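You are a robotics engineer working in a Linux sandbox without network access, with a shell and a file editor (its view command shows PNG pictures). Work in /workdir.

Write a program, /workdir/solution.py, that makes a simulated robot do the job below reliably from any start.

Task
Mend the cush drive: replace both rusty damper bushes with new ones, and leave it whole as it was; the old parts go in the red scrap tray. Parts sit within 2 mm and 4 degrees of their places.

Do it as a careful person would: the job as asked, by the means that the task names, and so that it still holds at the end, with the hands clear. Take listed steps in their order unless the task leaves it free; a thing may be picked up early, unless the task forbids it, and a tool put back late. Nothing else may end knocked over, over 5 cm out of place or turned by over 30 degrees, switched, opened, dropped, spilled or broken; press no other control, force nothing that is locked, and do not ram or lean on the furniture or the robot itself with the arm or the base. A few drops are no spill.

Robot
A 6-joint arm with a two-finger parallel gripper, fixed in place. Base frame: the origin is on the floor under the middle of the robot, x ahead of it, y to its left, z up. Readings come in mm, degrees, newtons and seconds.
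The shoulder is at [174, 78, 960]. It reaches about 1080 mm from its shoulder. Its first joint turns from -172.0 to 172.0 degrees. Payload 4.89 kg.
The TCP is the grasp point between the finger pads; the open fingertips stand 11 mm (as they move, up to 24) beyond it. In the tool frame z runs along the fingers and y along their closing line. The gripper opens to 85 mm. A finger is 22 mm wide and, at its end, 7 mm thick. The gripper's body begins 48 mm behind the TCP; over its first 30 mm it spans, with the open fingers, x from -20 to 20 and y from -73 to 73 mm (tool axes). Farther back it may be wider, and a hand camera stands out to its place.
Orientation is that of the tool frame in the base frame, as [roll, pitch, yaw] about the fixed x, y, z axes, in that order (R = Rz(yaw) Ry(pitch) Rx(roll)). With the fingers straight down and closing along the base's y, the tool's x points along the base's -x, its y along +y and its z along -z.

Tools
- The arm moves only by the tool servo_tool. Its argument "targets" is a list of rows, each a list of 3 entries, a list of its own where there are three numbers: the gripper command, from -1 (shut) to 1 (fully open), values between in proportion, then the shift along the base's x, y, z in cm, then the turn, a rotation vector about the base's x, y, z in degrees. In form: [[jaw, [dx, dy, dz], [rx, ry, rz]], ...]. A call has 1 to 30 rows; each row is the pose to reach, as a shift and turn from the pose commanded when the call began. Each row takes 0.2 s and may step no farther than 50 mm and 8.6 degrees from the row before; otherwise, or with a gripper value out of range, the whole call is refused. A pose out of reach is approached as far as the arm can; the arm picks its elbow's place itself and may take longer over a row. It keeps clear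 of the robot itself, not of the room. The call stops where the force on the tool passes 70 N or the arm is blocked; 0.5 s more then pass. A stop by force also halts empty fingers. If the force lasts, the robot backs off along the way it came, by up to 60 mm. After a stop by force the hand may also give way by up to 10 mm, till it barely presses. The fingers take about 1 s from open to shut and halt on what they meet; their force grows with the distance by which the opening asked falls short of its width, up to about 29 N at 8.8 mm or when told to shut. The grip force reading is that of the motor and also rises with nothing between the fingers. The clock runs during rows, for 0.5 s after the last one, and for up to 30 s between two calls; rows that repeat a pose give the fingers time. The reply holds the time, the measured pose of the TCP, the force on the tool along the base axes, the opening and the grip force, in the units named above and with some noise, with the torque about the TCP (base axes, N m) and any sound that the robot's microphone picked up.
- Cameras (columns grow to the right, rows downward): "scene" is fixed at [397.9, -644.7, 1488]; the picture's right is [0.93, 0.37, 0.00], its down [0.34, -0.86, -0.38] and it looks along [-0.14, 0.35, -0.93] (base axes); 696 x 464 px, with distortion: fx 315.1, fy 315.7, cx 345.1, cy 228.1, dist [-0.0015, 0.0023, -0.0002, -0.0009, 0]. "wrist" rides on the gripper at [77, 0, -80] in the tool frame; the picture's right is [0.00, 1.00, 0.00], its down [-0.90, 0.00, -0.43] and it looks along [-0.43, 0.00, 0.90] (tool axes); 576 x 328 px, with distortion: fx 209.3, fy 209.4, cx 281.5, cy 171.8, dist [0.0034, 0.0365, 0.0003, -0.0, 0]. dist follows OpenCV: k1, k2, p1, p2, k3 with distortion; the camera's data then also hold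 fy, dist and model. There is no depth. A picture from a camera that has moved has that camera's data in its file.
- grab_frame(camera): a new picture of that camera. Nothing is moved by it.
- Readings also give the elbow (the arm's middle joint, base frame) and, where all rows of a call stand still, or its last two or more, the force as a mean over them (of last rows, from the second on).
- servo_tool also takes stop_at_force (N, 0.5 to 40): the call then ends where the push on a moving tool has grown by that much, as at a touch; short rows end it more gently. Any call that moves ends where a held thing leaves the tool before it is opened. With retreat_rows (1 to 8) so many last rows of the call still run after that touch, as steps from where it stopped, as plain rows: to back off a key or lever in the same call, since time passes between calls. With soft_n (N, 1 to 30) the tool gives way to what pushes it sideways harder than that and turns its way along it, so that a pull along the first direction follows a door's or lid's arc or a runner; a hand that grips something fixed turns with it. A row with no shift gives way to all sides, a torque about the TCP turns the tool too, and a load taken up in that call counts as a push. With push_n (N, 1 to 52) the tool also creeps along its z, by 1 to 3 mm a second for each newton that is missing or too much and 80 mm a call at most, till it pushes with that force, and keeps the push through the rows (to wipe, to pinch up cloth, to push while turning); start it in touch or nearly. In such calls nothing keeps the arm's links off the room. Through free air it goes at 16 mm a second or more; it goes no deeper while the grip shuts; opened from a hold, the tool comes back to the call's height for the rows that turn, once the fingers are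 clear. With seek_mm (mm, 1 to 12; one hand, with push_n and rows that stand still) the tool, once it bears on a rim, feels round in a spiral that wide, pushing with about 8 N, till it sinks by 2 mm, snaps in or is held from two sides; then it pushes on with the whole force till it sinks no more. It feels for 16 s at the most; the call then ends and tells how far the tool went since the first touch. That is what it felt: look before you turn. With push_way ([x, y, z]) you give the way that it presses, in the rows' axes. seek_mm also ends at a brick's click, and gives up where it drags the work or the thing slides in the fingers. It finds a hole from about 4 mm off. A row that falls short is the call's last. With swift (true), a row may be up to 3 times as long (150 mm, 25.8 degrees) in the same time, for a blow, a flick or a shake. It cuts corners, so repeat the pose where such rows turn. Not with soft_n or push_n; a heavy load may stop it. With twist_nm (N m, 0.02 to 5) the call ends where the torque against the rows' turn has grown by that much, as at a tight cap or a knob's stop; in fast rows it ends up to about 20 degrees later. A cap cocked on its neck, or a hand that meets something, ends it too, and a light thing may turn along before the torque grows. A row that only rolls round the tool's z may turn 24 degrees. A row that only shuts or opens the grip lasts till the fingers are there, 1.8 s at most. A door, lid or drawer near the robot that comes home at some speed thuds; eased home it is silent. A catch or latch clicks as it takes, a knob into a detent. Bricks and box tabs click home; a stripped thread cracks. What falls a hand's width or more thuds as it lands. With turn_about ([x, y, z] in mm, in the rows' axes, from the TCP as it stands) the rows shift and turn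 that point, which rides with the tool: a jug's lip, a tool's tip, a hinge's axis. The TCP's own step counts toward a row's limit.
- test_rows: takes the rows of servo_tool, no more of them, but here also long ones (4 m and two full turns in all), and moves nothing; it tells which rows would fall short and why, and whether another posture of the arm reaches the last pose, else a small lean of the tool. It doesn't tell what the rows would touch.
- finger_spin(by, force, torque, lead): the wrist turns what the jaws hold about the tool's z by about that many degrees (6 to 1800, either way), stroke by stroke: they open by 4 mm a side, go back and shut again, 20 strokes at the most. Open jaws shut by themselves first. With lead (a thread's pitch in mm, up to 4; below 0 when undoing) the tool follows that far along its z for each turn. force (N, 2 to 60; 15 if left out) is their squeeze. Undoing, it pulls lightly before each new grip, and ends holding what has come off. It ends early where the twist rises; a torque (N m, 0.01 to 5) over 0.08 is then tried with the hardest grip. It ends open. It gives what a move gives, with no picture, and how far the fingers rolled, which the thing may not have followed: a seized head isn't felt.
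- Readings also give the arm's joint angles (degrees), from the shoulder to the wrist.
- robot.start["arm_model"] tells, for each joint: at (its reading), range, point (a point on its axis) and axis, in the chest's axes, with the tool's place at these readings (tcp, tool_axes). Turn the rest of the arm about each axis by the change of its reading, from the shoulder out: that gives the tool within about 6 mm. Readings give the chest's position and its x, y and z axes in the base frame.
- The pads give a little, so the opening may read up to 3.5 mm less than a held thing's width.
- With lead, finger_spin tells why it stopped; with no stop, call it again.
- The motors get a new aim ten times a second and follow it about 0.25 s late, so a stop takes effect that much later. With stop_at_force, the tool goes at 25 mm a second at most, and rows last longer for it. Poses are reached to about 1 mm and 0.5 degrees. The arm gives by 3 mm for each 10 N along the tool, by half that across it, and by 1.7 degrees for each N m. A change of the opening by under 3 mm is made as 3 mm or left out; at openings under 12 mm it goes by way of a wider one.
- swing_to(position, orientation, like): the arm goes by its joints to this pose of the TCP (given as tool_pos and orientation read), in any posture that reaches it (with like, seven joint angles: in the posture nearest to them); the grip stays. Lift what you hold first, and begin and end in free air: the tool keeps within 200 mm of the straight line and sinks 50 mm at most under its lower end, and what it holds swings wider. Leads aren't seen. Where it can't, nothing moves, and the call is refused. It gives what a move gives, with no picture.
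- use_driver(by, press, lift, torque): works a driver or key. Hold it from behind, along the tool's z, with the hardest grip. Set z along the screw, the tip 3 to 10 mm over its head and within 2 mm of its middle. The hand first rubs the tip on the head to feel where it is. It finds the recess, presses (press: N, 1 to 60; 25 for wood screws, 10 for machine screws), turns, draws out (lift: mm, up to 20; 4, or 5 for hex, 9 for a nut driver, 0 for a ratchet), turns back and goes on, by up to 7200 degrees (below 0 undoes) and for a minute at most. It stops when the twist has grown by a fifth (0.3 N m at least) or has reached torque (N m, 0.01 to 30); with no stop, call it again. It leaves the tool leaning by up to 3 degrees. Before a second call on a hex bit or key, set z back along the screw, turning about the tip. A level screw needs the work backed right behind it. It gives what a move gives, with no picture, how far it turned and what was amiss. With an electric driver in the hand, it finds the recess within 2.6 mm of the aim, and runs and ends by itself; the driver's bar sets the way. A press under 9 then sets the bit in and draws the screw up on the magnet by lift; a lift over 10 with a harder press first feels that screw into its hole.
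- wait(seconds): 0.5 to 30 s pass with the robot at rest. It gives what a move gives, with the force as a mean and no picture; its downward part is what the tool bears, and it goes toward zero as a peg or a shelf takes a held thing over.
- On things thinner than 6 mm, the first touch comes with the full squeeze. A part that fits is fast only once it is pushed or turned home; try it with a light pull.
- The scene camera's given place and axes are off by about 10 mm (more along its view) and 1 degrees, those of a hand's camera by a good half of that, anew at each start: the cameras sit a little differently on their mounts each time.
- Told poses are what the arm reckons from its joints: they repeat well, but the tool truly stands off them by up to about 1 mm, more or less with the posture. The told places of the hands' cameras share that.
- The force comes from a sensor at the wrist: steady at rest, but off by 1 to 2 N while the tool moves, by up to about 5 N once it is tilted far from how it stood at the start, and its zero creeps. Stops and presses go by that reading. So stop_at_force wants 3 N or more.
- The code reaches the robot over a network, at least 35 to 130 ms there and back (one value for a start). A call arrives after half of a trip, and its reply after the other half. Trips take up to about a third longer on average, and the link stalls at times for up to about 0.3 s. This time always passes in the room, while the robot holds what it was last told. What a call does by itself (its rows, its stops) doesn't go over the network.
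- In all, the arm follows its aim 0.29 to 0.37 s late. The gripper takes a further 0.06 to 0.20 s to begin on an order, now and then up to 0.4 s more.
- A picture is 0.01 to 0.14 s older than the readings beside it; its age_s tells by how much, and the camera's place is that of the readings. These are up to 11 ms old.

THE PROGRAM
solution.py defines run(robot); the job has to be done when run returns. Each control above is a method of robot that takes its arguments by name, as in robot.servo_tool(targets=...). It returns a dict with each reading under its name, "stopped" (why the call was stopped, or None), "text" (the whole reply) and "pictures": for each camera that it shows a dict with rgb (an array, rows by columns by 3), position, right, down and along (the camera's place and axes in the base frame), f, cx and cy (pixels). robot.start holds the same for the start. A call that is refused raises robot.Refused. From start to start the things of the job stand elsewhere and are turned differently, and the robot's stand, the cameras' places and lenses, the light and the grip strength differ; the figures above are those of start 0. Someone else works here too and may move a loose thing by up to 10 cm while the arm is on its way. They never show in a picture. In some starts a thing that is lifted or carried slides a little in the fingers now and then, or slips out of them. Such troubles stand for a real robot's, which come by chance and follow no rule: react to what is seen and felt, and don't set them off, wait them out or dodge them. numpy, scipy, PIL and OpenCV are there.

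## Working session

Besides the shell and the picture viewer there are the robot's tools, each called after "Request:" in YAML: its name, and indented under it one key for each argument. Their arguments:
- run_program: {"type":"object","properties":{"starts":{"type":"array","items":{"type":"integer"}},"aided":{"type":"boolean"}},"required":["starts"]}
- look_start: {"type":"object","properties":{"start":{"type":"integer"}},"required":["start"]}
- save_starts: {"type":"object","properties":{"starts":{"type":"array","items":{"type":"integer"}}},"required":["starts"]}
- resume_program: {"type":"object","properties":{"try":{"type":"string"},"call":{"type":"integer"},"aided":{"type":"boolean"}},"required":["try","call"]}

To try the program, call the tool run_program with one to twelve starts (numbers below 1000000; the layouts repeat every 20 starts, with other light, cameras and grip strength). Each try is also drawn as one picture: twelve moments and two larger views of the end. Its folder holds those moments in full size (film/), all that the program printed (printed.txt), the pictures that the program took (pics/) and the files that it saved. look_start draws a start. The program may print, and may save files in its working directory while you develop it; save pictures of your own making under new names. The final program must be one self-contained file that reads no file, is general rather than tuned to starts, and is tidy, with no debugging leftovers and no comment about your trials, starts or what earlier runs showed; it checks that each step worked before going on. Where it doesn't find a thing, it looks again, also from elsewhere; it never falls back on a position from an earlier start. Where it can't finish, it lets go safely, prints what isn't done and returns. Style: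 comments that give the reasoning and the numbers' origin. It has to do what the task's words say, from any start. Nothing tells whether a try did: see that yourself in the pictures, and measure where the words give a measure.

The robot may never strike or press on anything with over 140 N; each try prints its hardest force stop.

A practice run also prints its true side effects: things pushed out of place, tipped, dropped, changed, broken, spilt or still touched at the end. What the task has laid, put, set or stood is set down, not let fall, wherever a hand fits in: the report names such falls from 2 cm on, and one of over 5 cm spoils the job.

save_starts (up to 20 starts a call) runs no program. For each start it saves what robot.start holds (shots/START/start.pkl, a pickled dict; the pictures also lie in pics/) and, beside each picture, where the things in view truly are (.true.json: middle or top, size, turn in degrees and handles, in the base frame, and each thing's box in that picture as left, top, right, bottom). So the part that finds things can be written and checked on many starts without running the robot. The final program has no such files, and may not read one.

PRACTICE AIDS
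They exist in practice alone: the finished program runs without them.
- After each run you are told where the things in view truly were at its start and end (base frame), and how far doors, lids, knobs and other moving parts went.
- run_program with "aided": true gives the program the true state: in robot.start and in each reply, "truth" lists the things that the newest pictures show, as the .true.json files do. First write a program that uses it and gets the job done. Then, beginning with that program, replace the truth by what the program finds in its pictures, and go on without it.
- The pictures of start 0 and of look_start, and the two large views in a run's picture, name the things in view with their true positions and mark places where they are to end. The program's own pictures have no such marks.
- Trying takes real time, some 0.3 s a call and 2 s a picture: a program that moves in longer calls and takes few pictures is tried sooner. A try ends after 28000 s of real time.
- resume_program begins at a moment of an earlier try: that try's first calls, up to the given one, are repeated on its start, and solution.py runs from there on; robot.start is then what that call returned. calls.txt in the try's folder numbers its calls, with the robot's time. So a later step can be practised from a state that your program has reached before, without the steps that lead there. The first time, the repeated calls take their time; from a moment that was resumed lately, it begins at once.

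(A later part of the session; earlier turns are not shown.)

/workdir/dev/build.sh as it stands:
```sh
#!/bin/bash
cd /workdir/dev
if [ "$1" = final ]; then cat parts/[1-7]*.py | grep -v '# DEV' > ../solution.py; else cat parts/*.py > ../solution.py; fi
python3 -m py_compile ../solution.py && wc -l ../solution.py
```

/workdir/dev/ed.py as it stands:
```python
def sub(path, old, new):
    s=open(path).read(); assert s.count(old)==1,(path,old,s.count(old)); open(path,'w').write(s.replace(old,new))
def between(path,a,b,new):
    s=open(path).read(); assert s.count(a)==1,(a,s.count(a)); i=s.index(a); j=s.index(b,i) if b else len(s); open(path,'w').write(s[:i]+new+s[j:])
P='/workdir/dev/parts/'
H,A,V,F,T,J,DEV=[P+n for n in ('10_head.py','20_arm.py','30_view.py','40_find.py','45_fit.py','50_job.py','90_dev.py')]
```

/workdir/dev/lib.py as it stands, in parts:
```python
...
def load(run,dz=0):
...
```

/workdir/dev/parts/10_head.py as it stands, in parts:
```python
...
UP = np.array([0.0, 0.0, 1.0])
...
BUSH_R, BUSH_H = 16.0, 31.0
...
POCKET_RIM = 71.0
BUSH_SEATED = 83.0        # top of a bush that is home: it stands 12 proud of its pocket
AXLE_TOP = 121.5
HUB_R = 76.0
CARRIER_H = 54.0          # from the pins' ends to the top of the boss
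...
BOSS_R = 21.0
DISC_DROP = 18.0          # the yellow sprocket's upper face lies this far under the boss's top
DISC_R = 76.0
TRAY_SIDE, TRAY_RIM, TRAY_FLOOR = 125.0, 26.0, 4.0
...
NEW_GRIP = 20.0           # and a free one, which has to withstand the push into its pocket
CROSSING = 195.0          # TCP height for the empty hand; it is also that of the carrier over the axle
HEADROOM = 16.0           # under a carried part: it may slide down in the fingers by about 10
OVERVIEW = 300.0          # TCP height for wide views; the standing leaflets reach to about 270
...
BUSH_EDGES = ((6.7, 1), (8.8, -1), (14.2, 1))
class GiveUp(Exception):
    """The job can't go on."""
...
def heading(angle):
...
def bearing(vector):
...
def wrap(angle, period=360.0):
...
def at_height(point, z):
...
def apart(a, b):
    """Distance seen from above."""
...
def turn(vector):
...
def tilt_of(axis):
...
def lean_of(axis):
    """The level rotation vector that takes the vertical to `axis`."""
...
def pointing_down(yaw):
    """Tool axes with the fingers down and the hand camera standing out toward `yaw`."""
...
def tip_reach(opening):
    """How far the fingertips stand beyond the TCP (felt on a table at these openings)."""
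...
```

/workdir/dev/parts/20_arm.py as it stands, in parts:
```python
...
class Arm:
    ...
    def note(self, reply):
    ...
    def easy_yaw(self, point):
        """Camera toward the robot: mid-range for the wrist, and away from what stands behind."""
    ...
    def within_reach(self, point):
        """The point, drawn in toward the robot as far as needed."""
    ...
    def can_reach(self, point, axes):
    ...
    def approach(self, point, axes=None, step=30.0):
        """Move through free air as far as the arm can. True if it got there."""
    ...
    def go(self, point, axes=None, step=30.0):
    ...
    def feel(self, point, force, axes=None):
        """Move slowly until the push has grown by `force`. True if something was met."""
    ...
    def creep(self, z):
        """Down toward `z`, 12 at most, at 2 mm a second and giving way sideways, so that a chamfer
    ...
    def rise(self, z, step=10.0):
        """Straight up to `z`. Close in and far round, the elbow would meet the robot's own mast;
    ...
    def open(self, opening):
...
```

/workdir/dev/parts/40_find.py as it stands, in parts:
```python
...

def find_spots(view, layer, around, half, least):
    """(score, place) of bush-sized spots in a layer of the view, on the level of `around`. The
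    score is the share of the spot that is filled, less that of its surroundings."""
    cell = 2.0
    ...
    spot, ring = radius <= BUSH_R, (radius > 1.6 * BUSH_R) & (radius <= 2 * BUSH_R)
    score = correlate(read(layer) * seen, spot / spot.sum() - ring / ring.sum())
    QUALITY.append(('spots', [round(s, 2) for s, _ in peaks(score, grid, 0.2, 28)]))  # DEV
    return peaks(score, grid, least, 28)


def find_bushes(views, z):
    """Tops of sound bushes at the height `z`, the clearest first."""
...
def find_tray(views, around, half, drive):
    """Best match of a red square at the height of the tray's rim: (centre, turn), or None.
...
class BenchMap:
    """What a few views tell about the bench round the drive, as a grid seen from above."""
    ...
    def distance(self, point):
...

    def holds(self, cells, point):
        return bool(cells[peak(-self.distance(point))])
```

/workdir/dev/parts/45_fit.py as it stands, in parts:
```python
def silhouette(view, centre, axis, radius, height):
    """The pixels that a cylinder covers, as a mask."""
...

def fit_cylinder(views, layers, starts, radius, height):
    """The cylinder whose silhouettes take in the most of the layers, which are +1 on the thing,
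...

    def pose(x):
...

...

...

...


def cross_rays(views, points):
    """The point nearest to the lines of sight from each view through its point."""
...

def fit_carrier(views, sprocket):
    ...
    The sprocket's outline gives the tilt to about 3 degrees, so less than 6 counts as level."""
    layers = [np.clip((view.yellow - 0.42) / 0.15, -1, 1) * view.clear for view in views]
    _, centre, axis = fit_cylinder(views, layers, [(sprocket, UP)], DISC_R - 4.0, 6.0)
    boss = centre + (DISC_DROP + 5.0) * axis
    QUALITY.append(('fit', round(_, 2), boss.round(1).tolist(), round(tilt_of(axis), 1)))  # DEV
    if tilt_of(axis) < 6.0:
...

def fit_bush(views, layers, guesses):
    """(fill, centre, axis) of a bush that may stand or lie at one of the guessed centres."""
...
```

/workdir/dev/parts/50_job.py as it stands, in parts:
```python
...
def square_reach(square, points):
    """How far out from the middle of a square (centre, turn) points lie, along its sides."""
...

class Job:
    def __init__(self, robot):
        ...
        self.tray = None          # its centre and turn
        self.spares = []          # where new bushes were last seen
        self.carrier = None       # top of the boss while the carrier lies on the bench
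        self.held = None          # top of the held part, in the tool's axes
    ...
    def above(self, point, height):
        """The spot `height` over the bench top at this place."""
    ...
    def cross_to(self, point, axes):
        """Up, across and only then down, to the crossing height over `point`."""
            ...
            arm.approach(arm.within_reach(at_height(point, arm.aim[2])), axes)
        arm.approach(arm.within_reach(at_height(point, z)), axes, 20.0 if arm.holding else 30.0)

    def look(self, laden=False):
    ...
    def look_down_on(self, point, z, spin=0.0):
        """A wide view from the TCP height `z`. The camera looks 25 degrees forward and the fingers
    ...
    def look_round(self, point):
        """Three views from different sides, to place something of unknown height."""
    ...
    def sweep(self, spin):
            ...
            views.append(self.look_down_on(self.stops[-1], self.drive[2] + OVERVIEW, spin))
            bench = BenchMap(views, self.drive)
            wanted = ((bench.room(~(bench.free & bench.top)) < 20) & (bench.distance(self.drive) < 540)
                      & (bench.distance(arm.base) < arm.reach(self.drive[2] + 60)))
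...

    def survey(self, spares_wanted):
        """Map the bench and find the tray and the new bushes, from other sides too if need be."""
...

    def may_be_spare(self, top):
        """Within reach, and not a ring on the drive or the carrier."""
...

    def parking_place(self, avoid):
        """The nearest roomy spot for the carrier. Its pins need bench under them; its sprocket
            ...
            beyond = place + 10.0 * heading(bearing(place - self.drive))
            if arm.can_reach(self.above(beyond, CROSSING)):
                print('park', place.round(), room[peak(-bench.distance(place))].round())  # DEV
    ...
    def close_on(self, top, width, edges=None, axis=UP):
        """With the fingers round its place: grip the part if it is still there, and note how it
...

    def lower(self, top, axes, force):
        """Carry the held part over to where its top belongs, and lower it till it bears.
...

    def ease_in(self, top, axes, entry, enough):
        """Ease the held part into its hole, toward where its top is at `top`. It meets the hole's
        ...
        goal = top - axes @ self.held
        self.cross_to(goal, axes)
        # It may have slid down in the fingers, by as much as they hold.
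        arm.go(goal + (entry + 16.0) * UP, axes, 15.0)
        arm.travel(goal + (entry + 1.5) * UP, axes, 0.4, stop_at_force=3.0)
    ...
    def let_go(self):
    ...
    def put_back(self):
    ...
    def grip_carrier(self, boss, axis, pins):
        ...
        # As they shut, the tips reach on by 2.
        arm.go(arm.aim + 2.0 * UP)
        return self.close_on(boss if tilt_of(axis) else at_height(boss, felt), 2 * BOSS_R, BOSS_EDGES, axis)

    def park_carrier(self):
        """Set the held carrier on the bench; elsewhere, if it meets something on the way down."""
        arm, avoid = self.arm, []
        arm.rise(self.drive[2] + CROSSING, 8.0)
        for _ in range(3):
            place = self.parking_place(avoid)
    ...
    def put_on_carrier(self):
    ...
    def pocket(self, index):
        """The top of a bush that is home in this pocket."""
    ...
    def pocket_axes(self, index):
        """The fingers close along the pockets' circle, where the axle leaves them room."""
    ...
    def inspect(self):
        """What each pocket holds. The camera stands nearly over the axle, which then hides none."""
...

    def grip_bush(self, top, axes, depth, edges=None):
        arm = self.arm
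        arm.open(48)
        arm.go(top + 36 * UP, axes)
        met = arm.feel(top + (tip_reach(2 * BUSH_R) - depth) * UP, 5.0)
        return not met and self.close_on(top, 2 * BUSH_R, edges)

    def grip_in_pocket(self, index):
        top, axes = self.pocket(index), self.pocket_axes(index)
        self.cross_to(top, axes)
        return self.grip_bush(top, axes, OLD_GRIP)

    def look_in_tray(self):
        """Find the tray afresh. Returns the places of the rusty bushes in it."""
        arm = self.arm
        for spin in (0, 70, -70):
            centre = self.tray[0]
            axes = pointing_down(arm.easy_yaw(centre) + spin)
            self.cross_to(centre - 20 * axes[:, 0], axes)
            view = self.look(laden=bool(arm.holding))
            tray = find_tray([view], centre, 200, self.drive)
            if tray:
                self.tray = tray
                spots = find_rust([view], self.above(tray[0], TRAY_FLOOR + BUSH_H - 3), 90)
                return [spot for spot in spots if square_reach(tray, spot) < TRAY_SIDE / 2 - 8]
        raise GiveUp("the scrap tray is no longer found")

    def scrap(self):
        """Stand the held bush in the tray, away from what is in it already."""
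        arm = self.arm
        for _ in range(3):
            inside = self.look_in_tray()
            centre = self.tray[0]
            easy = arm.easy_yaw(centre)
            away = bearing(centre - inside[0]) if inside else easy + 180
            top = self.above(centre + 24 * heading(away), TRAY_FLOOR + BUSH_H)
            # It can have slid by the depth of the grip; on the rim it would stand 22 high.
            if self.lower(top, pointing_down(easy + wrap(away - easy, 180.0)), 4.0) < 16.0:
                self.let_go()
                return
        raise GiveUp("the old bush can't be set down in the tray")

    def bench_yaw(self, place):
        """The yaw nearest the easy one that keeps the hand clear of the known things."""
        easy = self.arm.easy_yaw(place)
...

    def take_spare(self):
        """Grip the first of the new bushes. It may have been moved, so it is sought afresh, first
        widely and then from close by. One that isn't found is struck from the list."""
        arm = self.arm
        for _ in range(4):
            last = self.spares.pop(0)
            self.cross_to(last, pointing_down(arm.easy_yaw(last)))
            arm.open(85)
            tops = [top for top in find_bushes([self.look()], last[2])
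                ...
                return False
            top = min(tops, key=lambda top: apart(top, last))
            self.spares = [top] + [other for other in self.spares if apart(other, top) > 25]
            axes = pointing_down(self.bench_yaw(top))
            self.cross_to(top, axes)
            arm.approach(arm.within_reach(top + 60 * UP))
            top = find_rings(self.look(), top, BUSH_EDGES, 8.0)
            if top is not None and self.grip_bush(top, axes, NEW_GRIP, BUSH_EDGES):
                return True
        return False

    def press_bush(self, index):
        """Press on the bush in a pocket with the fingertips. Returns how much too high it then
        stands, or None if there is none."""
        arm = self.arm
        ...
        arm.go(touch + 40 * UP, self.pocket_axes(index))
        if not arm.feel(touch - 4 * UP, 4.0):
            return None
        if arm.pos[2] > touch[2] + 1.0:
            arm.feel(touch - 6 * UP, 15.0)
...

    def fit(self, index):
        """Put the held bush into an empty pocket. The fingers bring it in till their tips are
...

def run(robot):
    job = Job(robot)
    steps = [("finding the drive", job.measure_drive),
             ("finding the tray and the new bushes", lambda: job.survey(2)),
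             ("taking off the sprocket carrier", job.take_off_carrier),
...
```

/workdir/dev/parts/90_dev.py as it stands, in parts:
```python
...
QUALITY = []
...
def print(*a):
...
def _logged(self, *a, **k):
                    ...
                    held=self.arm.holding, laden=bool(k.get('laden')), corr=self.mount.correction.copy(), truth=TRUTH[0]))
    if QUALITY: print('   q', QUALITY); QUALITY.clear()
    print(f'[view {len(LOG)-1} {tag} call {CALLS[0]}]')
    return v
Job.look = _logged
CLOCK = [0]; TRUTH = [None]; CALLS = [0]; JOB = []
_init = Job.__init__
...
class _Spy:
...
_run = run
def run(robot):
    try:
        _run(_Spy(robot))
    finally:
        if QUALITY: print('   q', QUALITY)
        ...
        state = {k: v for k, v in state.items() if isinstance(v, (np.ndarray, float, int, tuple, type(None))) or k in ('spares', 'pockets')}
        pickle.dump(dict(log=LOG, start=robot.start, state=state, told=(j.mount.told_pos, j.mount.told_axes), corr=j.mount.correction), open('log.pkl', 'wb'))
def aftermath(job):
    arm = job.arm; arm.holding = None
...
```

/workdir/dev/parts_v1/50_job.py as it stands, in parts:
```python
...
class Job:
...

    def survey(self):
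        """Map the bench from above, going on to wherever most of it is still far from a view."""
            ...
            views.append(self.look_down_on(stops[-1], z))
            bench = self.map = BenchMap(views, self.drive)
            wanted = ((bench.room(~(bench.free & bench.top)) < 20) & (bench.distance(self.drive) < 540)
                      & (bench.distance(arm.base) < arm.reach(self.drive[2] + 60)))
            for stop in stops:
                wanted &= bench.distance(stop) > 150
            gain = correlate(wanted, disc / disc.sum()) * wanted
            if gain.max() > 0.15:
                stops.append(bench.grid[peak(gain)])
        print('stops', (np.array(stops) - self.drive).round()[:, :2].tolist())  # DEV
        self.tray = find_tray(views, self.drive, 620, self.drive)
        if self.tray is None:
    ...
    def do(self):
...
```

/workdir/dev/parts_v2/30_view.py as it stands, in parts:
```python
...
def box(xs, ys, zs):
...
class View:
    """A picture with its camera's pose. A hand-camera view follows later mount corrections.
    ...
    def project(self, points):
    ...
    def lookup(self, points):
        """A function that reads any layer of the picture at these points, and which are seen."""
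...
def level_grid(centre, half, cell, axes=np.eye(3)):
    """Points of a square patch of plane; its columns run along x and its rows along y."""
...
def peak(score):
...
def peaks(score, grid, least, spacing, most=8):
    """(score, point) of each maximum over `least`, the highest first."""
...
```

```bash
cd /workdir/dev && python3 - <<'E'
from ed import *
between(T,'def fit_bush(',None,'''def edge_field(view):
    """Which way the edge at each pixel runs, as cosine and sine of twice its normal's angle.
    Steps of about 3 % a pixel count half, stronger ones in full."""
    logs = np.log(cv2.GaussianBlur(view.picture["rgb"].astype(np.float32), (0, 0), 0.8) + 6.0)
    dy, dx = np.gradient(logs, axis=(0, 1))
    weight = view.clear / ((dx * dx + dy * dy).sum(2) + 0.001)
    return [cv2.GaussianBlur(part.sum(2) * weight, (0, 0), 1.0)
            for part in (dx * dx - dy * dy, 2 * dx * dy)]


def bush_outline(eye, axis):
    """The lines that a bush at the origin shows to `eye`, as points and the steps along them."""
    end = axis * np.copysign(BUSH_H / 2, axis @ eye)
    side = np.cross(axis, eye) + 1e-6
    side /= np.linalg.norm(side)
    front = np.cross(side, axis)

    def arc(radius, angles):
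        spokes = np.cos(angles)[:, None] * front + np.sin(angles)[:, None] * side
        return radius * spokes, radius * np.cross(axis, spokes) * (angles[1] - angles[0])

    limit = np.arccos(BUSH_R / max(front @ eye, BUSH_R))
    rim, along = arc(BUSH_R, np.linspace(-limit, limit, 11))
    lines = [(rim - end, along)]
    if end @ (eye - end) > 0:
        for radius, count in ((BUSH_R, 24), (BUSH_EDGES[0][0], 12)):
            ring, steps = arc(radius, np.arange(count) * 2 * np.pi / count)
            lines.append((ring + end, steps))
    else:
        lines.append((rim + end, along))
    # The two sides, and between them the shading and highlights, which also run lengthwise.
    stations = np.linspace(-0.8, 0.8, 7)[:, None] * end
    for point, weight in zip(rim[[0, 3, 5, 7, 10]], (1.0, 0.4, 0.4, 0.4, 1.0)):
        lines.append((point + stations, np.tile(end * weight * 2 / 7, (7, 1))))
    return [np.vstack(part) for part in zip(*lines)]


def fit_bush(views, colour, guesses, taken):
    """(centre, axis) of a bush that lies any way up within 14 of a guessed centre, or None.
    A bush is nearly as wide as it is high, so it is its edges that tell the axis. Real ones score
    0.42 to 0.7. `taken` are the centres of bushes that aren't meant."""
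    fields = [edge_field(view) for view in views]

    def match(centres, axis):
        middle, total = centres.mean(0), 0.0
        for view, (cos2, sin2) in zip(views, fields):
            points, steps = bush_outline(view.pose()[0] - middle, axis)
            du, dv = (view.project(middle + points + steps) - view.project(middle + points)).T
            length = np.hypot(du, dv) + 1e-6
            read, _ = view.lookup(centres[:, None] + points)
            total = total + (read(cos2) @ ((dv * dv - du * du) / length)
                             - read(sin2) @ (2 * du * dv / length)) / length.sum()
        free = np.linalg.norm(centres[:, None] - taken, axis=-1).min(1) > 1.5 * BUSH_R
        return total / len(views) * free

    def refine(centre, axis):
        def cost(x):
            return ((x[2] - centre[2]) / 40) ** 2 - match(x[None, :3], pose_of(x)[1])[0]

        return descend(cost, np.concatenate([centre, lean_of(axis)[:2]]), (2, 2, 4, 10, 10), 150)

    axes = [turn(tilt * heading(angle)) @ UP
            for tilt, span, step in ((0, 1, 1), (30, 360, 60), (60, 360, 30), (90, 180, 20))
            for angle in range(0, span, step)]
    rough = []
    for guess in guesses:
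        centres = level_grid(guess, 14, 2.0).reshape(-1, 3)
        for axis in axes:
            scores = match(centres, axis)
            rough.append((scores.max(), centres[scores.argmax()], axis))
    rough.sort(key=lambda fit: -fit[0])
    best = min((refine(centre, axis) for _, centre, axis in rough[:6]), key=lambda fit: fit.fun)
    centre, axis = pose_of(best.x)
    share = np.mean([cv2.mean(colour(view), silhouette(view, centre, axis, BUSH_R, BUSH_H))[0]
                     for view in views])
    QUALITY.append(('stray', round(-best.fun, 2), round(share, 2), centre.round(1).tolist(), round(tilt_of(axis)), round(bearing(axis))))  # DEV
    return (centre, axis * np.copysign(1.0, axis[2])) if best.fun < -0.38 and share > 0.4 else None


''')
between(T,'def fit_cylinder(','def cross_rays','''def pose_of(x):
    """A centre and an axis from five numbers: the place, and the lean about x and y."""
    return x[:3], turn([x[3], x[4], 0.0]) @ UP


def descend(cost, x, steps, tries):
    simplex = np.vstack([x, x + np.diag(steps)])
    return minimize(cost, x, method="Nelder-Mead",
                    options={"initial_simplex": simplex, "maxfev": tries, "xatol": 0.2})


def fit_sprocket(views, guess):
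    """Centre and axis of the disc whose silhouettes take in the most yellow and the least else."""
    layers = [np.clip((view.yellow - 0.42) / 0.15, -1, 1) * view.clear for view in views]

    def cost(x):
        masks = [silhouette(view, *pose_of(x), DISC_R - 4.0, 6.0) for view in views]
        return -sum(cv2.mean(layer, mask)[0] * cv2.countNonZero(mask)
                    for layer, mask in zip(layers, masks))

    x = np.append(guess, [0.0, 0.0])
    for tries in (80, 300):
        x = descend(cost, x, (5, 5, 5, 15, 15), tries).x
    return pose_of(x)


''')
sub(T,'''    layers = [np.clip((view.yellow - 0.42) / 0.15, -1, 1) * view.clear for view in views]
    _, centre, axis = fit_cylinder(views, layers, [(sprocket, UP)], DISC_R - 4.0, 6.0)
''','''    centre, axis = fit_sprocket(views, sprocket)
''')
sub(T,"('fit', round(_, 2), boss","('fit', boss")

# ---- job
sub(J,'''class Job:''','''# Points on the outside of the hand, open round a bush, in the tool's axes: fingertips, knuckles,
# body, camera and wrist.
HAND = np.vstack([box((-11, 11), (-33, 33), (21,)), box((-14, 14), (-45, 45), (-12,)),
                  box((-20, 20), (-73, -36, 0, 36, 73), (-42,)), box((60, 100), (-25, 25), (-62,)),
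                  box((-45, 45), (-45, 0, 45), (-110, -150, -190))])


class Job:''')
sub(J,'''        self.spares = []          # where new bushes were last seen
''','''        self.spares = []          # tops of the new bushes that stand on the bench
        self.scrapped = []        # tops of the old ones in the tray
''')
sub(J,"axes, 20.0 if arm.holding else 30.0)","axes)")
sub(J,"def survey(self, spares_wanted):","def survey(self):")
between(J,"            bench = BenchMap(views, self.drive)\n            self.tray","    def may_be_spare",'''            self.map = BenchMap(views, self.drive)
            self.tray = find_tray(views, self.drive, 620, self.drive)
            self.spares = [top for top in find_bushes(views, self.drive[2] + BUSH_H)
                           if self.map.holds(self.map.top, top) and self.may_be_spare(top)]
            if self.tray and len(self.spares) >= 2:
                break
        if not self.tray:
            raise GiveUp("the scrap tray wasn't found")

''')
sub(J,'''    def parking_place(self, avoid):''','''    def posts(self):
        """The known things as (place, radius, height); the tray's rim is a row of thin posts."""
        posts = [(self.drive, HUB_R + 4, BUSH_SEATED), (self.drive, 8.0, AXLE_TOP)]
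        if self.carrier is not None:
            posts += [(self.carrier, DISC_R, CARRIER_H - DISC_DROP), (self.carrier, BOSS_R, CARRIER_H)]
        posts += [(top, BUSH_R, top[2] - self.drive[2]) for top in self.spares + self.scrapped]
        centre, angle = self.tray
        for side in angle + np.arange(0, 360, 90):
            posts += [(centre + TRAY_SIDE / 2 * heading(side) + along * heading(side + 90), 3.0, TRAY_RIM)
                      for along in range(-60, 61, 15)]
        return posts

    def crowding(self, tcp, axes):
        """Summed squares of how much nearer than 15 the hand would come to each known thing."""
        points, total = tcp + HAND @ axes.T, 0.0
        for place, radius, height in self.posts():
            gaps = np.maximum(np.linalg.norm((points - place)[:, :2], axis=1) - radius,
                              points[:, 2] - self.drive[2] - height)
            total += max(15.0 - gaps.min(), 0.0) ** 2
        return total

    def roomiest_axes(self, tcp, yaws=None):
        """Of these yaws, or of any, the one with the most room for the hand, else the easiest."""
        easy = self.arm.easy_yaw(tcp)
        spins = np.arange(-120, 121, 15) if yaws is None else wrap(np.array(yaws) - easy)
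        return pointing_down(easy + min(spins, key=lambda spin: abs(spin) / 4
                                        + self.crowding(tcp, pointing_down(easy + spin))))

    def parking_place(self, avoid):''')
sub(J,"arm.can_reach(self.above(beyond, CROSSING))","arm.can_reach(self.above(beyond, CROSSING), arm.aim_axes)")
between(J,"    def lower(self","    def ease_in",'''    def carry(self, goal, axes):
        """Take the held part to above the TCP place `goal`. It keeps low, rising only for what is
        in its way, so that it can't fall far if it slips."""
        arm, bench = self.arm, self.map
        radius, height = (DISC_R, CARRIER_H) if arm.holding > 2 * BUSH_R else (BUSH_R, BUSH_H)
        # A bush may stand anywhere by now. Other things on the map have an unknown height; the 40
        # round the known ones is their own parallax.
        posts = self.posts()
        unknown = bench.top & ~bench.free & (square_reach(self.tray, bench.grid) > TRAY_SIDE / 2)
        for place, size, _ in posts + [(self.source[0], radius, height)]:
            unknown &= bench.distance(place) > size + 40
        room = bench.room(~unknown)

        def level(point):
            heights = [top for place, size, top in posts if apart(point, place) < size + radius + 14]
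            return max(heights + [AXLE_TOP if bench.at(room, point) < radius else BUSH_H])

        path = np.linspace(arm.aim, goal, int(apart(arm.aim, goal) / 5) + 2)
        levels = [level(point) for point in path]
        levels = np.maximum(levels[:-1], levels[1:])
        for leg in np.flatnonzero(np.diff(levels, append=-1.0)):
            z = self.drive[2] + levels[leg] + HEADROOM + height + self.held[2]
            if z < arm.aim[2] - 3.0:
                arm.go(at_height(arm.aim, z), step=15.0)
            arm.rise(z, 8.0)
            arm.approach(arm.within_reach(at_height(path[leg + 1], z)), axes, 20.0)

    def lower(self, top, axes, force):
        """Carry the held part over to where its top belongs, and lower it till it bears.
        Returns how far the hand stands too high: by an obstacle, or by the part's having slid."""
        arm = self.arm
        seat = top - axes @ self.held
        self.carry(seat, axes)
        arm.go(at_height(seat, min(arm.aim[2], seat[2] + 50.0)), axes, 15.0)
        arm.feel(seat - 8 * UP, force)
        print('lower', (arm.pos - seat).round(1))  # DEV
        return arm.pos[2] - seat[2]

''')
sub(J,'''        self.cross_to(goal, axes)
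        # It may have slid down in the fingers, by as much as they hold.
        arm.go(goal + (entry + 16.0) * UP, axes, 15.0)''','''        self.carry(goal, axes)
        arm.go(goal + (entry + HEADROOM) * UP, axes, 15.0)''')
sub(J,'''        arm.go(arm.aim + 2.0 * UP)
        return self.close_on(boss if''','''        arm.go(arm.aim + 2.0 * UP)
        self.carrier = None
        return self.close_on(boss if''')
sub(J,'''        arm, avoid = self.arm, []
        arm.rise(self.drive[2] + CROSSING, 8.0)
''','''        arm, avoid = self.arm, []
''')
sub(J,'''                    arm.rise(self.drive[2] + CROSSING, 8.0)
''','')
between(J,"    def grip_bush(self","    def grip_in_pocket",'''    def grip_bush(self, top, axes, depth, edges=None):
        arm = self.arm
        arm.open(48)
        arm.go(top + 36 * UP, axes)
        if arm.feel(top + (tip_reach(2 * BUSH_R) - depth) * UP, 5.0):
            # The tips have met something. If they are well down the bush's sides, that will do.
            if arm.pos[2] - tip_reach(48) > top[2] - 11.0:
                return False
            arm.go(arm.aim + 2.5 * UP)
        return self.close_on(top, 2 * BUSH_R, edges)

''')
between(J,"    def look_in_tray(self","    def take_spare",'''    def look_in_tray(self):
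        """Find the tray afresh, and the rusty bushes in it. Returns how many there are."""
        arm = self.arm
        for spin in (0, 70, -70):
            centre = self.tray[0]
            axes = pointing_down(arm.easy_yaw(centre) + spin)
            self.cross_to(centre - 20 * axes[:, 0], axes)
            view = self.look(laden=bool(arm.holding))
            tray = find_tray([view], centre, 200, self.drive)
            if tray:
                spots = find_spots(view, rust_brown, self.above(tray[0], TRAY_FLOOR + BUSH_H - 3), 110)
                self.scrapped = [spot for spot in spots if square_reach(tray, spot) < TRAY_SIDE / 2 - 8]
                self.tray = tray
                return len(self.scrapped)
        raise GiveUp("the scrap tray is no longer found")

    def set_in_tray(self):
        """Stand the held bush in the tray, away from what is in it already."""
        arm = self.arm
        for _ in range(3):
            centre = self.tray[0]
            easy = arm.easy_yaw(centre)
            away = bearing(centre - self.scrapped[0]) if self.scrapped else easy + 180
            top = self.above(centre + 24 * heading(away), TRAY_FLOOR + BUSH_H)
            # It can have slid by the depth of the grip; on the rim it would stand 22 high.
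            if self.lower(top, pointing_down(easy + wrap(away - easy, 180.0)), 4.0) < 16.0:
                self.let_go()
                return
            self.look_in_tray()
        raise GiveUp("the old bush can't be set down in the tray")

''')
sub(J,'''            self.spares = [top] + [other for other in self.spares if apart(other, top) > 25]
            axes = pointing_down(self.bench_yaw(top))
            self.cross_to(top, axes)
            arm.approach(arm.within_reach(top + 60 * UP))
            top = find_rings(self.look(), top, BUSH_EDGES, 8.0)
            if top is not None and self.grip_bush(top, axes, NEW_GRIP, BUSH_EDGES):
                return True
        return False
''','''            self.spares = [other for other in self.spares if apart(other, last) > 25]
            axes = self.roomiest_axes(last)
            self.cross_to(last, axes)
            arm.approach(arm.within_reach(last + 60 * UP))
            top = find_rings(self.look(), last, BUSH_EDGES, 8.0)
            if top is not None and self.grip_bush(top, axes, NEW_GRIP, BUSH_EDGES):
                return True
        return False
''')
sub(J,'''        for _ in range(4):
            last = self.spares.pop(0)
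''','''        last = self.spares.pop(0)
        for _ in range(4):
''')
sub(J,"            top = min(tops, key=lambda top: apart(top, last))\n","            last = tops[np.argmin([apart(top, last) for top in tops])]\n")
sub(J,'''        """Grip the first of the new bushes. It may have been moved, so it is sought afresh, first
        widely and then from close by. One that isn't found is struck from the list."""''','''        """Take the first of the new bushes off the list and grip it. It may have been moved, so it
        is sought afresh, first widely and then from close by."""''')
between(J,"    def fit(self, index):","def run(robot)",'''    def insert(self, index):
        """Put the held bush into an empty pocket. The fingers bring it in till their tips are
        just over the hub, and it slips the rest of the way, about 9, by its own weight."""
        arm = self.arm
        entry = BUSH_H - NEW_GRIP - 1.0
        top = self.above(self.pocket(index), POCKET_RIM + BUSH_H - entry)
        if not self.ease_in(top, self.pocket_axes(index), entry, entry - 5.0):
            self.put_back()
            self.spares.append(self.source[0])
            return False
        arm.creep(top[2] + tip_reach(2 * BUSH_R) - NEW_GRIP)
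        arm.open(46)
        return abs(self.press_bush(index)) < 1.5

    # ---- a bush that has got away

    def other_bushes(self):
        """Centres of the bushes that are accounted for."""
        tops = [self.pocket(index) for index in range(4)] + self.spares + self.scrapped
        return np.array(tops) - BUSH_H / 2 * UP

    def stray_on_hub(self, colour):
        """It would lie in a hollow between the pockets, or across them."""
        guesses = [self.above(self.drive + 46 * heading(angle), height)
                   for angle in range(0, 360, 30) for height in (80, 88, 96)]
        views = self.look_round(self.above(self.drive, POCKET_RIM))
        return fit_bush(views, colour, guesses, self.other_bushes())

    def stray_on_bench(self, colour):
        """Spots of the bush's colour are looked at closely, where there were none at the outset.
        It may lie on the bench, in the tray, on its rim or on the sprocket."""
        bench = self.map
        likely = bench.room(~(bench.free & bench.top)) < 12.0
        likely |= (bench.distance(self.drive) < HUB_R + 60) | (square_reach(self.tray, bench.grid) < 100)
        likely &= (bench.distance(self.drive) > HUB_R) & (bench.distance(self.carrier) > BOSS_R + 8)
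        for spin in (0, 80, -80):
            tried = list(self.other_bushes())
            for stop in [self.drive, self.tray[0], self.source[0]] + self.stops[1:]:
                view = self.look_down_on(stop, self.drive[2] + OVERVIEW, spin)
                for spot in find_spots(view, colour, self.above(stop, BUSH_R), 260):
                    if bench.at(likely, spot) and all(apart(spot, other) > 22 for other in tried):
                        tried.append(spot)
                        ray = view.pose()[0] - spot
                        guesses = [spot + ray / ray[2] * up for up in (1, 13, 25, 37)]
                        stray = fit_bush(self.look_round(spot), colour, guesses, self.other_bushes())
                        if stray:
                            return stray
        raise GiveUp("a bush is missing")

    def grip_stray(self, centre, axis):
        """Grip it across its axis, the tips 6 beyond that; by its ends if only that has room."""
        top, tilt = centre + BUSH_R * UP, tilt_of(axis)
        yaws = bearing(axis) + np.arange(0, 360, 90 if tilt > 80 else 180)
        axes = self.roomiest_axes(top, yaws if tilt > 10 else None)
        if tilt > 80 and self.crowding(top, pointing_down(yaws[0])) < 100:
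            axes = self.roomiest_axes(top, yaws[::2])
        self.cross_to(top, axes)
        return self.grip_bush(top, axes, BUSH_R + 6.0)

    def stand_up(self, axis):
        """Stand the held bush, whose axis this is, on a free spot. The hand leans by up to 60 for
        that, camera upward; the bush does the rest, as it falls upright from within 45. One that
        is held by its ends is only laid down, where the next grip has room."""
        arm, bench = self.arm, self.map
        x, y, z = arm.axes.T @ axis
        tilt = np.degrees(np.arctan2(x, -z)) % 180
        lean = min(tilt, 60.0) if tilt < 100 and abs(y) < 0.5 else 0.0
        room = bench.room(bench.free & bench.top)
        for place, radius, _ in self.posts():
            room = np.minimum(room, bench.distance(place) - radius)
        # Farther out than the drive, the camera could meet a leaflet.
        room[(room < 35) | (bench.distance(arm.base) > apart(self.drive, arm.base) + 60)] = -1e4
        score = np.minimum(room, 60) - bench.distance(arm.aim) / 20
        for _, place in peaks(score, bench.grid, -1e3, 30.0, 20):
            top = self.above(place, BUSH_H)
            # The wrist leans toward the robot, but not straight at it, where its joint ends.
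            for yaw in arm.easy_yaw(place) + np.array([135, -135]):
                axes = turn(-lean * heading(yaw + 90)) @ pointing_down(yaw)
                if self.crowding(top, axes) == 0:
                    self.carry(top, pointing_down(yaw))
                    print('stand', top.round(), lean, yaw - arm.easy_yaw(place))  # DEV
                    if arm.approach(arm.aim, axes) and tilt_of(-arm.axes[:, 2]) > lean - 5:
                        self.lower(top, axes, 5.0)
                        self.let_go()
                        self.spares.insert(0, top)
                        return
                    arm.approach(arm.aim, pointing_down(yaw))
        raise GiveUp("there is no room to stand a bush up")

    # ---- changing the bushes

    def scrap_bush(self, index):
        """Take the rusty bush from this pocket to the tray."""
        before, stray = len(self.scrapped), None
        for _ in range(6):
            try:
                if self.grip_stray(*stray) if stray else self.grip_in_pocket(index):
                    self.set_in_tray()
            except Slipped:
                self.let_go()
            if self.look_in_tray() > before:
                return
            stray = self.stray_on_hub(rust_brown)
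            if not stray and self.inspect()[index] != "rusty":
                stray = self.stray_on_bench(rust_brown)
        raise GiveUp("an old bush wouldn't go into the tray")

    def recover_spare(self, index):
        """A new bush is unaccounted for: find it and stand it on the bench again. True if it
        turns out to be home in its pocket."""
        stray = self.stray_on_hub(steel_grey)
        if not stray:
            proud = self.press_bush(index)
            if abs(proud) < 1.5:
                return True
            if proud > 0:
                stray = self.pocket(index) + (proud - BUSH_H / 2) * UP, UP
        stray = stray or self.stray_on_bench(steel_grey)
        if self.grip_stray(*stray):
            self.stand_up(stray[1])
        return False

    def fit_bush(self, index, wanted):
        """Bring a new bush into this pocket, one of `wanted` that are empty."""
        for _ in range(10):
            try:
                if len(self.spares) < wanted:
                    if self.recover_spare(index):
                        return
                elif self.take_spare() and self.insert(index):
                    return
            except Slipped:
                self.let_go()
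        raise GiveUp("a new bush wouldn't go home")

    def swap_bushes(self):
        self.look_in_tray()
        worn = [index for index, state in enumerate(self.inspect()) if state == "rusty"]
        if len(worn) != 2:
            raise GiveUp("the two rusty bushes can't be made out")
        for index in worn:
            self.scrap_bush(index)
        for count, index in enumerate(worn):
            self.fit_bush(index, len(worn) - count)
        if set(self.inspect()) != {"sound"}:
            raise GiveUp("not every pocket holds a sound bush")


''')
sub(J,'''        stands, or None if there is none."""''','''        stands; in an empty pocket they go on to 4 too low."""''')
sub(J,'''        if not arm.feel(touch - 4 * UP, 4.0):
            return None
''','''        arm.feel(touch - 4 * UP, 4.0)
''')
sub(J,"lambda: job.survey(2)","job.survey")
sub(J,"self.map.holds(","self.map.at(")
sub(F,'''    def holds(self, cells, point):
        return bool(cells[peak(-self.distance(point))])''','''    def at(self, cells, point):
        column, row = np.clip((point - self.grid[0, 0])[:2] / self.CELL + 0.5, 0, len(cells) - 1)
        return cells[int(row), int(column)]''')
sub(F,'''def find_spots(view, layer, around, half, least):
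    """(score, place) of bush-sized spots in a layer of the view, on the level of `around`. The
    score is the share of the spot that is filled, less that of its surroundings."""''','''def find_spots(view, colour, around, half):
    """Bush-sized spots of a colour on the level of `around`, the clearest first. The score is the
    share of the spot that is filled, less that of its surroundings; bushes have 0.7 and more."""''')
sub(F,"read(layer) * seen, spot","read(colour(view)) * seen, spot")
sub(F,"    return peaks(score, grid, least, 28)","    return [place for _, place in peaks(score, grid, 0.45, 28, 20)]")
E
sed -i 's/def fit_bush(self, index, wanted)/def renew_bush(self, index, wanted)/; s/self.fit_bush(index, len/self.renew_bush(index, len/' parts/50_job.py
grep -n "holds\|find_rust\|bench_yaw" parts/*.py
```

```text
parts/50_job.py:470:        """What each pocket holds. The camera stands nearly over the axle, which then hides none."""
parts/50_job.py:712:            raise GiveUp("not every pocket holds a sound bush")
```

```bash
cd /workdir/dev && python3 - <<'E'
from ed import *
sub(DEV,'''        _run(_Spy(robot))
''','''        resumed(_Spy(robot)) if RESUME else _run(_Spy(robot))
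''')
sub(DEV,"def aftermath(job):",'''RESUME = ('024_start102', """
job.spares = SP; job.look_in_tray(); print(job.scrapped)
stray = job.stray_on_hub(rust_brown) or job.stray_on_bench(rust_brown)
assert job.grip_stray(*stray); job.set_in_tray(); print(job.look_in_tray())
worn = [i for i, s in enumerate(job.inspect()) if s == 'empty']
for n, i in enumerate(worn): job.renew_bush(i, len(worn) - n)
job.put_on_carrier()
""")
def resumed(robot):
    D = pickle.load(open(f'/workdir/runs/{RESUME[0]}/log.pkl', 'rb')); L = D['log']
    now = robot.start; robot.start = D['start']
    job = Job(robot); job.arm.note(now); job.arm.aim, job.arm.aim_axes, job.arm.jaw = job.arm.pos, job.arm.axes, job.arm.opening
    job.__dict__.update(D['state']); job.mount.correction = D['corr']
    tags = [e['tag'] for e in L]; a = max(i for i, t in enumerate(tags) if t == 'measure_drive') + 1; b = tags.index('sight')
    views = [View(e['pic'], job.cast, job.mount, (e['p'], e['R']), e['opening']) for e in L[a:b]]
    job.map = BenchMap(views, job.drive); job.stops = [at_height(v.tool[0] - 40 * v.tool[1][:, 0], job.drive[2]) for v in views]
    job.carrier = job.carrier if job.carrier is not None else D['parked']
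    SP = [t for t in find_bushes(views, job.drive[2] + BUSH_H) if job.map.at(job.map.top, t) and job.may_be_spare(t)]
    try:
        exec(RESUME[1], dict(globals(), job=job, SP=SP)); print('Done')
    except GiveUp as why: print('Not done', why); builtins.print(why)
def aftermath(job):''')
sub(DEV,"corr=j.mount.correction), open(","corr=j.mount.correction, parked=PARKED[0]), open(")
sub(DEV,"CLOCK = [0];","PARKED = [None]; CLOCK = [0];")
sub(DEV,"    if QUALITY: print('   q', QUALITY); QUALITY.clear()\n","    if QUALITY: print('   q', QUALITY); QUALITY.clear()\n    if self.carrier is not None: PARKED[0] = self.carrier\n")
E
./build.sh
```

```text
1561 ../solution.py
```

Request:
resume_program:
  try: "023_start102"
  call: 99
  aided: true

```text
start 102: the program ran to its end; ended at 669 s after 265 calls; force stops 0; side effects: none; picture: runs/025_start102/film.png
truly, at the start (base frame, mm): damper bush middle [664.0, 405.0, 755.0], turned 117.0 degrees; damper bush middle [424.0, 568.0, 755.0], turned 94.0 degrees; sprocket carrier middle [300.0, 527.0, 829.0], turned -45.0 degrees; cush scrap top [491.0, 354.0, 744.0], turned 168.0 degrees; steel plate middle [106.0, 627.0, 750.0], turned -24.0 degrees; plate rest middle [107.0, 727.0, 744.0], turned -45.0 degrees; pressure plate middle [208.0, 728.0, 760.0], turned -35.0 degrees; steel plate middle [7.0, 725.0, 750.0], turned -38.0 degrees; steel plate middle [109.0, 827.0, 750.0], turned -10.0 degrees; clutch lifter middle [-87.0, 815.0, 755.0], turned -45.0 degrees
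truly, at the end (base frame, mm): sprocket carrier middle [301.0, 527.0, 829.0], turned -45.0 degrees; rusty damper bush middle [476.0, 336.0, 760.0], turned 125.0 degrees; rusty damper bush middle [514.0, 365.0, 759.0], turned -6.0 degrees; cush scrap top [495.0, 352.0, 744.0], turned 166.0 degrees; steel plate middle [106.0, 627.0, 750.0], turned -24.0 degrees; pressure plate middle [208.0, 728.0, 760.0], turned -35.0 degrees; red scrap tray middle [495.0, 352.0, 753.0], turned 166.0 degrees; plate rest middle [107.0, 727.0, 744.0], turned -45.0 degrees; cush drive leaflet middle [641.0, 671.0, 873.0], turned -49.0 degrees; steel plate middle [7.0, 725.0, 750.0], turned -38.0 degrees; steel plate middle [109.0, 827.0, 750.0], turned -10.0 degrees
SLIP carry 32.0 call 49 [107.  32. 117.] from [125.  40.  31.]
Done 669.1
```

```bash
cd /workdir; cut -c1-190 runs/025_start102/dev.txt | sed -E 's/np\.float64//g; s/ F=\[[^]]*\]//; s/ g=[0-9.]+//' | sed -n '1,150p' | grep -vE "cross_to|look_down_on n|^\[view| open " 
```

```text
   q [('bush', [425.0, 568.0, 771.0], 0.7), ('bush', [664.0, 407.0, 771.0], 0.68)]
[array([515.36853303, 363.95251281, 772.06943161])]
   q [('tray', 0.74), ('spots', [0.83])]
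   q [('stray', (0.3), (0.0), [307.9, 560.8, 828.9], 56, 165)]
   q [('spots', [0.98, 0.89, 0.22])]
 21 grip_bush n=5  p=[363.4, 386.6, 806.7] o=[-179.9, 0.0, -84.4] w=48.4  
 22 grip_bush n=15 {'stop_at_force': 5.0} p=[363.1, 386.5, 771.4] o=[-179.9, 0.0, -84.4] w=48.4  
 23 shut_on n=1  p=[363.2, 386.5, 771.5] o=[-179.9, 0.0, -84.4] w=31.7  
 24 carry n=6  p=[362.6, 386.2, 819.2] o=[-179.9, 0.0, -84.4] w=31.7  
 25 carry n=9  p=[475.9, 335.7, 819.4] o=[179.9, -0.1, -144.9] w=31.7  
 26 lower n=1  p=[475.7, 335.9, 819.6] o=[179.9, 0.0, -144.8] w=31.7  
 27 lower n=21 {'stop_at_force': 4.0} p=[476.3, 335.9, 775.7] o=[179.9, 0.0, -144.8] w=31.7 stopped in row 20: the force on the tool changed by as much  
lower [ 0.4  0.1 -0.2]
 29 let_go n=16  p=[475.3, 335.9, 935.2] o=[179.9, 0.0, -144.8] w=45.5  
   q [('stray', (0.67), (0.83), [362.8, 386.5, 754.6], 91, 96)]
2
   q [('tray', 0.67), ('spots', [0.88, 0.86])]
['empty', 'sound', 'empty', 'sound']
   q [(0.31, 0.58, [0.08, 0.18, 1.02]), (0.75, 0.92, [-0.07, 0.26, -0.09]), (0.23, 0.33, [0.24, 0.21, 0.16]), (0.79, 0.99, [-0.0, 0.01, -0.05])]
 38 take_spare n=4  p=[424.3, 568.3, 830.9] o=[179.9, 0.1, -2.7] w=85.1  
   q [('bush', [664.0, 406.0, 771.0], 0.73), ('bush', [424.0, 568.0, 771.0], 0.71)]
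 41 grip_bush n=1  p=[425.4, 567.7, 807.0] o=[179.9, 0.1, -2.7] w=48.4  
 42 grip_bush n=14 {'stop_at_force': 5.0} p=[424.4, 567.7, 774.5] o=[179.9, 0.0, -2.7] w=48.4  
   q [(0.81, 0.83, [-0.4, 0.01, 0.07])]
 44 shut_on n=1  p=[424.5, 567.4, 774.1] o=[179.9, 0.0, -2.7] w=31.7  
   q [(0.82, 0.82, [0.18, -0.13, 0.25])]
 46 carry n=6  p=[424.6, 567.9, 821.2] o=[179.9, 0.1, -2.7] w=31.7  
 47 carry n=13  p=[416.5, 563.4, 820.9] o=[-179.9, 0.1, -91.2] w=31.7  
 48 carry n=13  p=[407.2, 559.5, 821.3] o=[-179.8, 0.2, -179.8] w=31.7  
 49 carry n=7  p=[407.1, 559.4, 857.4] o=[-179.9, 0.2, -179.7] w=0.0 stopped in row 5: the held thing left the tool; the commande 
 51 let_go n=8  p=[407.0, 559.7, 935.1] o=[-179.9, 0.2, -179.7] w=14.0  
   q [(0.67, 0.67, [0.14, -0.07, 0.4])]
 60 press_bush n=20  p=[342.7, 526.8, 887.0] o=[-179.9, 0.0, -179.8] w=20.0  
 61 press_bush n=18 {'stop_at_force': 4.0} p=[342.8, 527.1, 842.9] o=[-179.8, 0.0, -179.7] w=20.0  
pressed -4.169431608779064
   q [('stray', (0.31), (0.99), [294.2, 487.3, 831.1], 18, 154)]
   q [('spots', [0.98, 0.64, 0.64, 0.61, 0.61, 0.6, 0.6, 0.6])]
 75 grip_bush n=5  p=[433.4, 560.0, 805.2] o=[180.0, 0.2, -18.6] w=48.1  
 76 grip_bush n=14 {'stop_at_force': 5.0} p=[433.5, 559.8, 770.8] o=[180.0, 0.2, -18.6] w=48.1  
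 77 shut_on n=1  p=[433.4, 559.8, 770.8] o=[180.0, 0.2, -18.6] w=32.0  
 78 carry n=7  p=[433.2, 559.9, 819.5] o=[180.0, 0.2, -18.6] w=32.0  
 79 carry n=11  p=[365.9, 355.8, 819.1] o=[-179.9, 0.0, 4.3] w=32.0  
stand [366. 356. 771.] 0.0 135.0
 80 stand_up n=1  p=[366.0, 356.1, 819.1] o=[-179.9, 0.0, 4.2] w=32.0  
 81 carry n=1  p=[366.6, 355.7, 819.5] o=[-179.9, 0.0, 4.2] w=32.0  
 82 lower n=1  p=[366.6, 355.7, 819.6] o=[-179.9, 0.0, 4.2] w=32.0  
 83 lower n=23 {'stop_at_force': 5.0} p=[366.6, 355.2, 770.8] o=[-179.9, 0.0, 4.2] w=32.0 stopped in row 22: the force on the tool changed by as much  
lower [ 0.2 -0.6 -1.5]
 85 let_go n=17  p=[366.0, 355.6, 935.2] o=[-179.9, 0.0, 4.2] w=46.1  
   q [('stray', (0.58), (0.77), [433.4, 560.0, 753.6], 3, -163)]
 90 take_spare n=4  p=[366.8, 355.4, 830.8] o=[179.9, 0.0, -130.7] w=84.8  
   q [('bush', [366.0, 356.0, 771.0], 0.72)]
 93 grip_bush n=1  p=[366.9, 355.3, 807.6] o=[179.9, 0.0, -130.7] w=48.1  
 94 grip_bush n=14 {'stop_at_force': 5.0} p=[366.6, 355.2, 774.3] o=[179.9, 0.0, -130.7] w=48.1  
   q [(0.8, 0.9, [-0.14, 0.12, 0.02])]
 96 shut_on n=1  p=[366.5, 355.2, 774.4] o=[179.9, 0.0, -130.7] w=32.0  
   q [(0.79, 0.89, [0.43, 0.03, 0.14])]
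 98 carry n=6  p=[366.4, 355.5, 821.4] o=[179.9, 0.0, -130.7] w=32.0  
 99 carry n=8  p=[356.5, 428.5, 820.8] o=[179.9, 0.0, -179.9] w=32.0  
 100 carry n=7  p=[356.1, 428.4, 873.1] o=[179.9, 0.0, 179.8] w=32.0  
 101 carry n=5  p=[341.9, 526.7, 873.3] o=[179.9, 0.0, 179.7] w=32.0  
 102 ease_in n=1  p=[342.0, 526.8, 861.9] o=[179.9, 0.0, 179.7] w=32.0  
 103 ease_in n=30 {'stop_at_force': 3.0} p=[341.8, 527.0, 850.2] o=[179.9, 0.0, -179.8] w=32.0  
 104 ease_in n=7 {'stop_at_force': 3.0} p=[342.0, 527.2, 847.5] o=[179.9, 0.0, -179.8] w=32.0  
 105 ease_in n=29 {'stop_at_force': 3.0, 'soft_n': 1.0} p=[342.4, 527.2, 835.5] o=[-179.5, -1.0, -179.8] w=32.0  
ease [0.3 0.4 0.1] False
 106 insert n=2 {'stop_at_force': 3.0, 'soft_n': 1.0} p=[342.5, 527.2, 835.3] o=[-179.5, -1.0, -179.8] w=32.0  
 108 press_bush n=6  p=[342.1, 527.0, 887.4] o=[-179.5, -1.0, -179.8] w=45.5  
 110 press_bush n=1  p=[342.0, 527.1, 887.4] o=[179.9, 0.0, 179.7] w=19.6  
 111 press_bush n=18 {'stop_at_force': 4.0} p=[342.7, 527.0, 847.2] o=[179.9, -0.1, 179.7] w=19.6 stopped in row 18: the force on the tool changed by as much  
pressed 0.13056839122100428
   q [(0.68, 0.74, [0.55, 0.0, 0.2])]
 117 take_spare n=4  p=[664.1, 405.4, 830.6] o=[-179.9, 0.2, -146.1] w=85.1  
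   q [('bush', [664.0, 406.0, 771.0], 0.71)]
 120 grip_bush n=1  p=[664.2, 405.4, 807.3] o=[-179.9, 0.2, -146.1] w=48.1  
 121 grip_bush n=14 {'stop_at_force': 5.0} p=[664.0, 405.3, 774.2] o=[-179.9, 0.2, -146.1] w=48.1  
   q [(0.77, 0.88, [0.08, 0.16, -0.03])]
```

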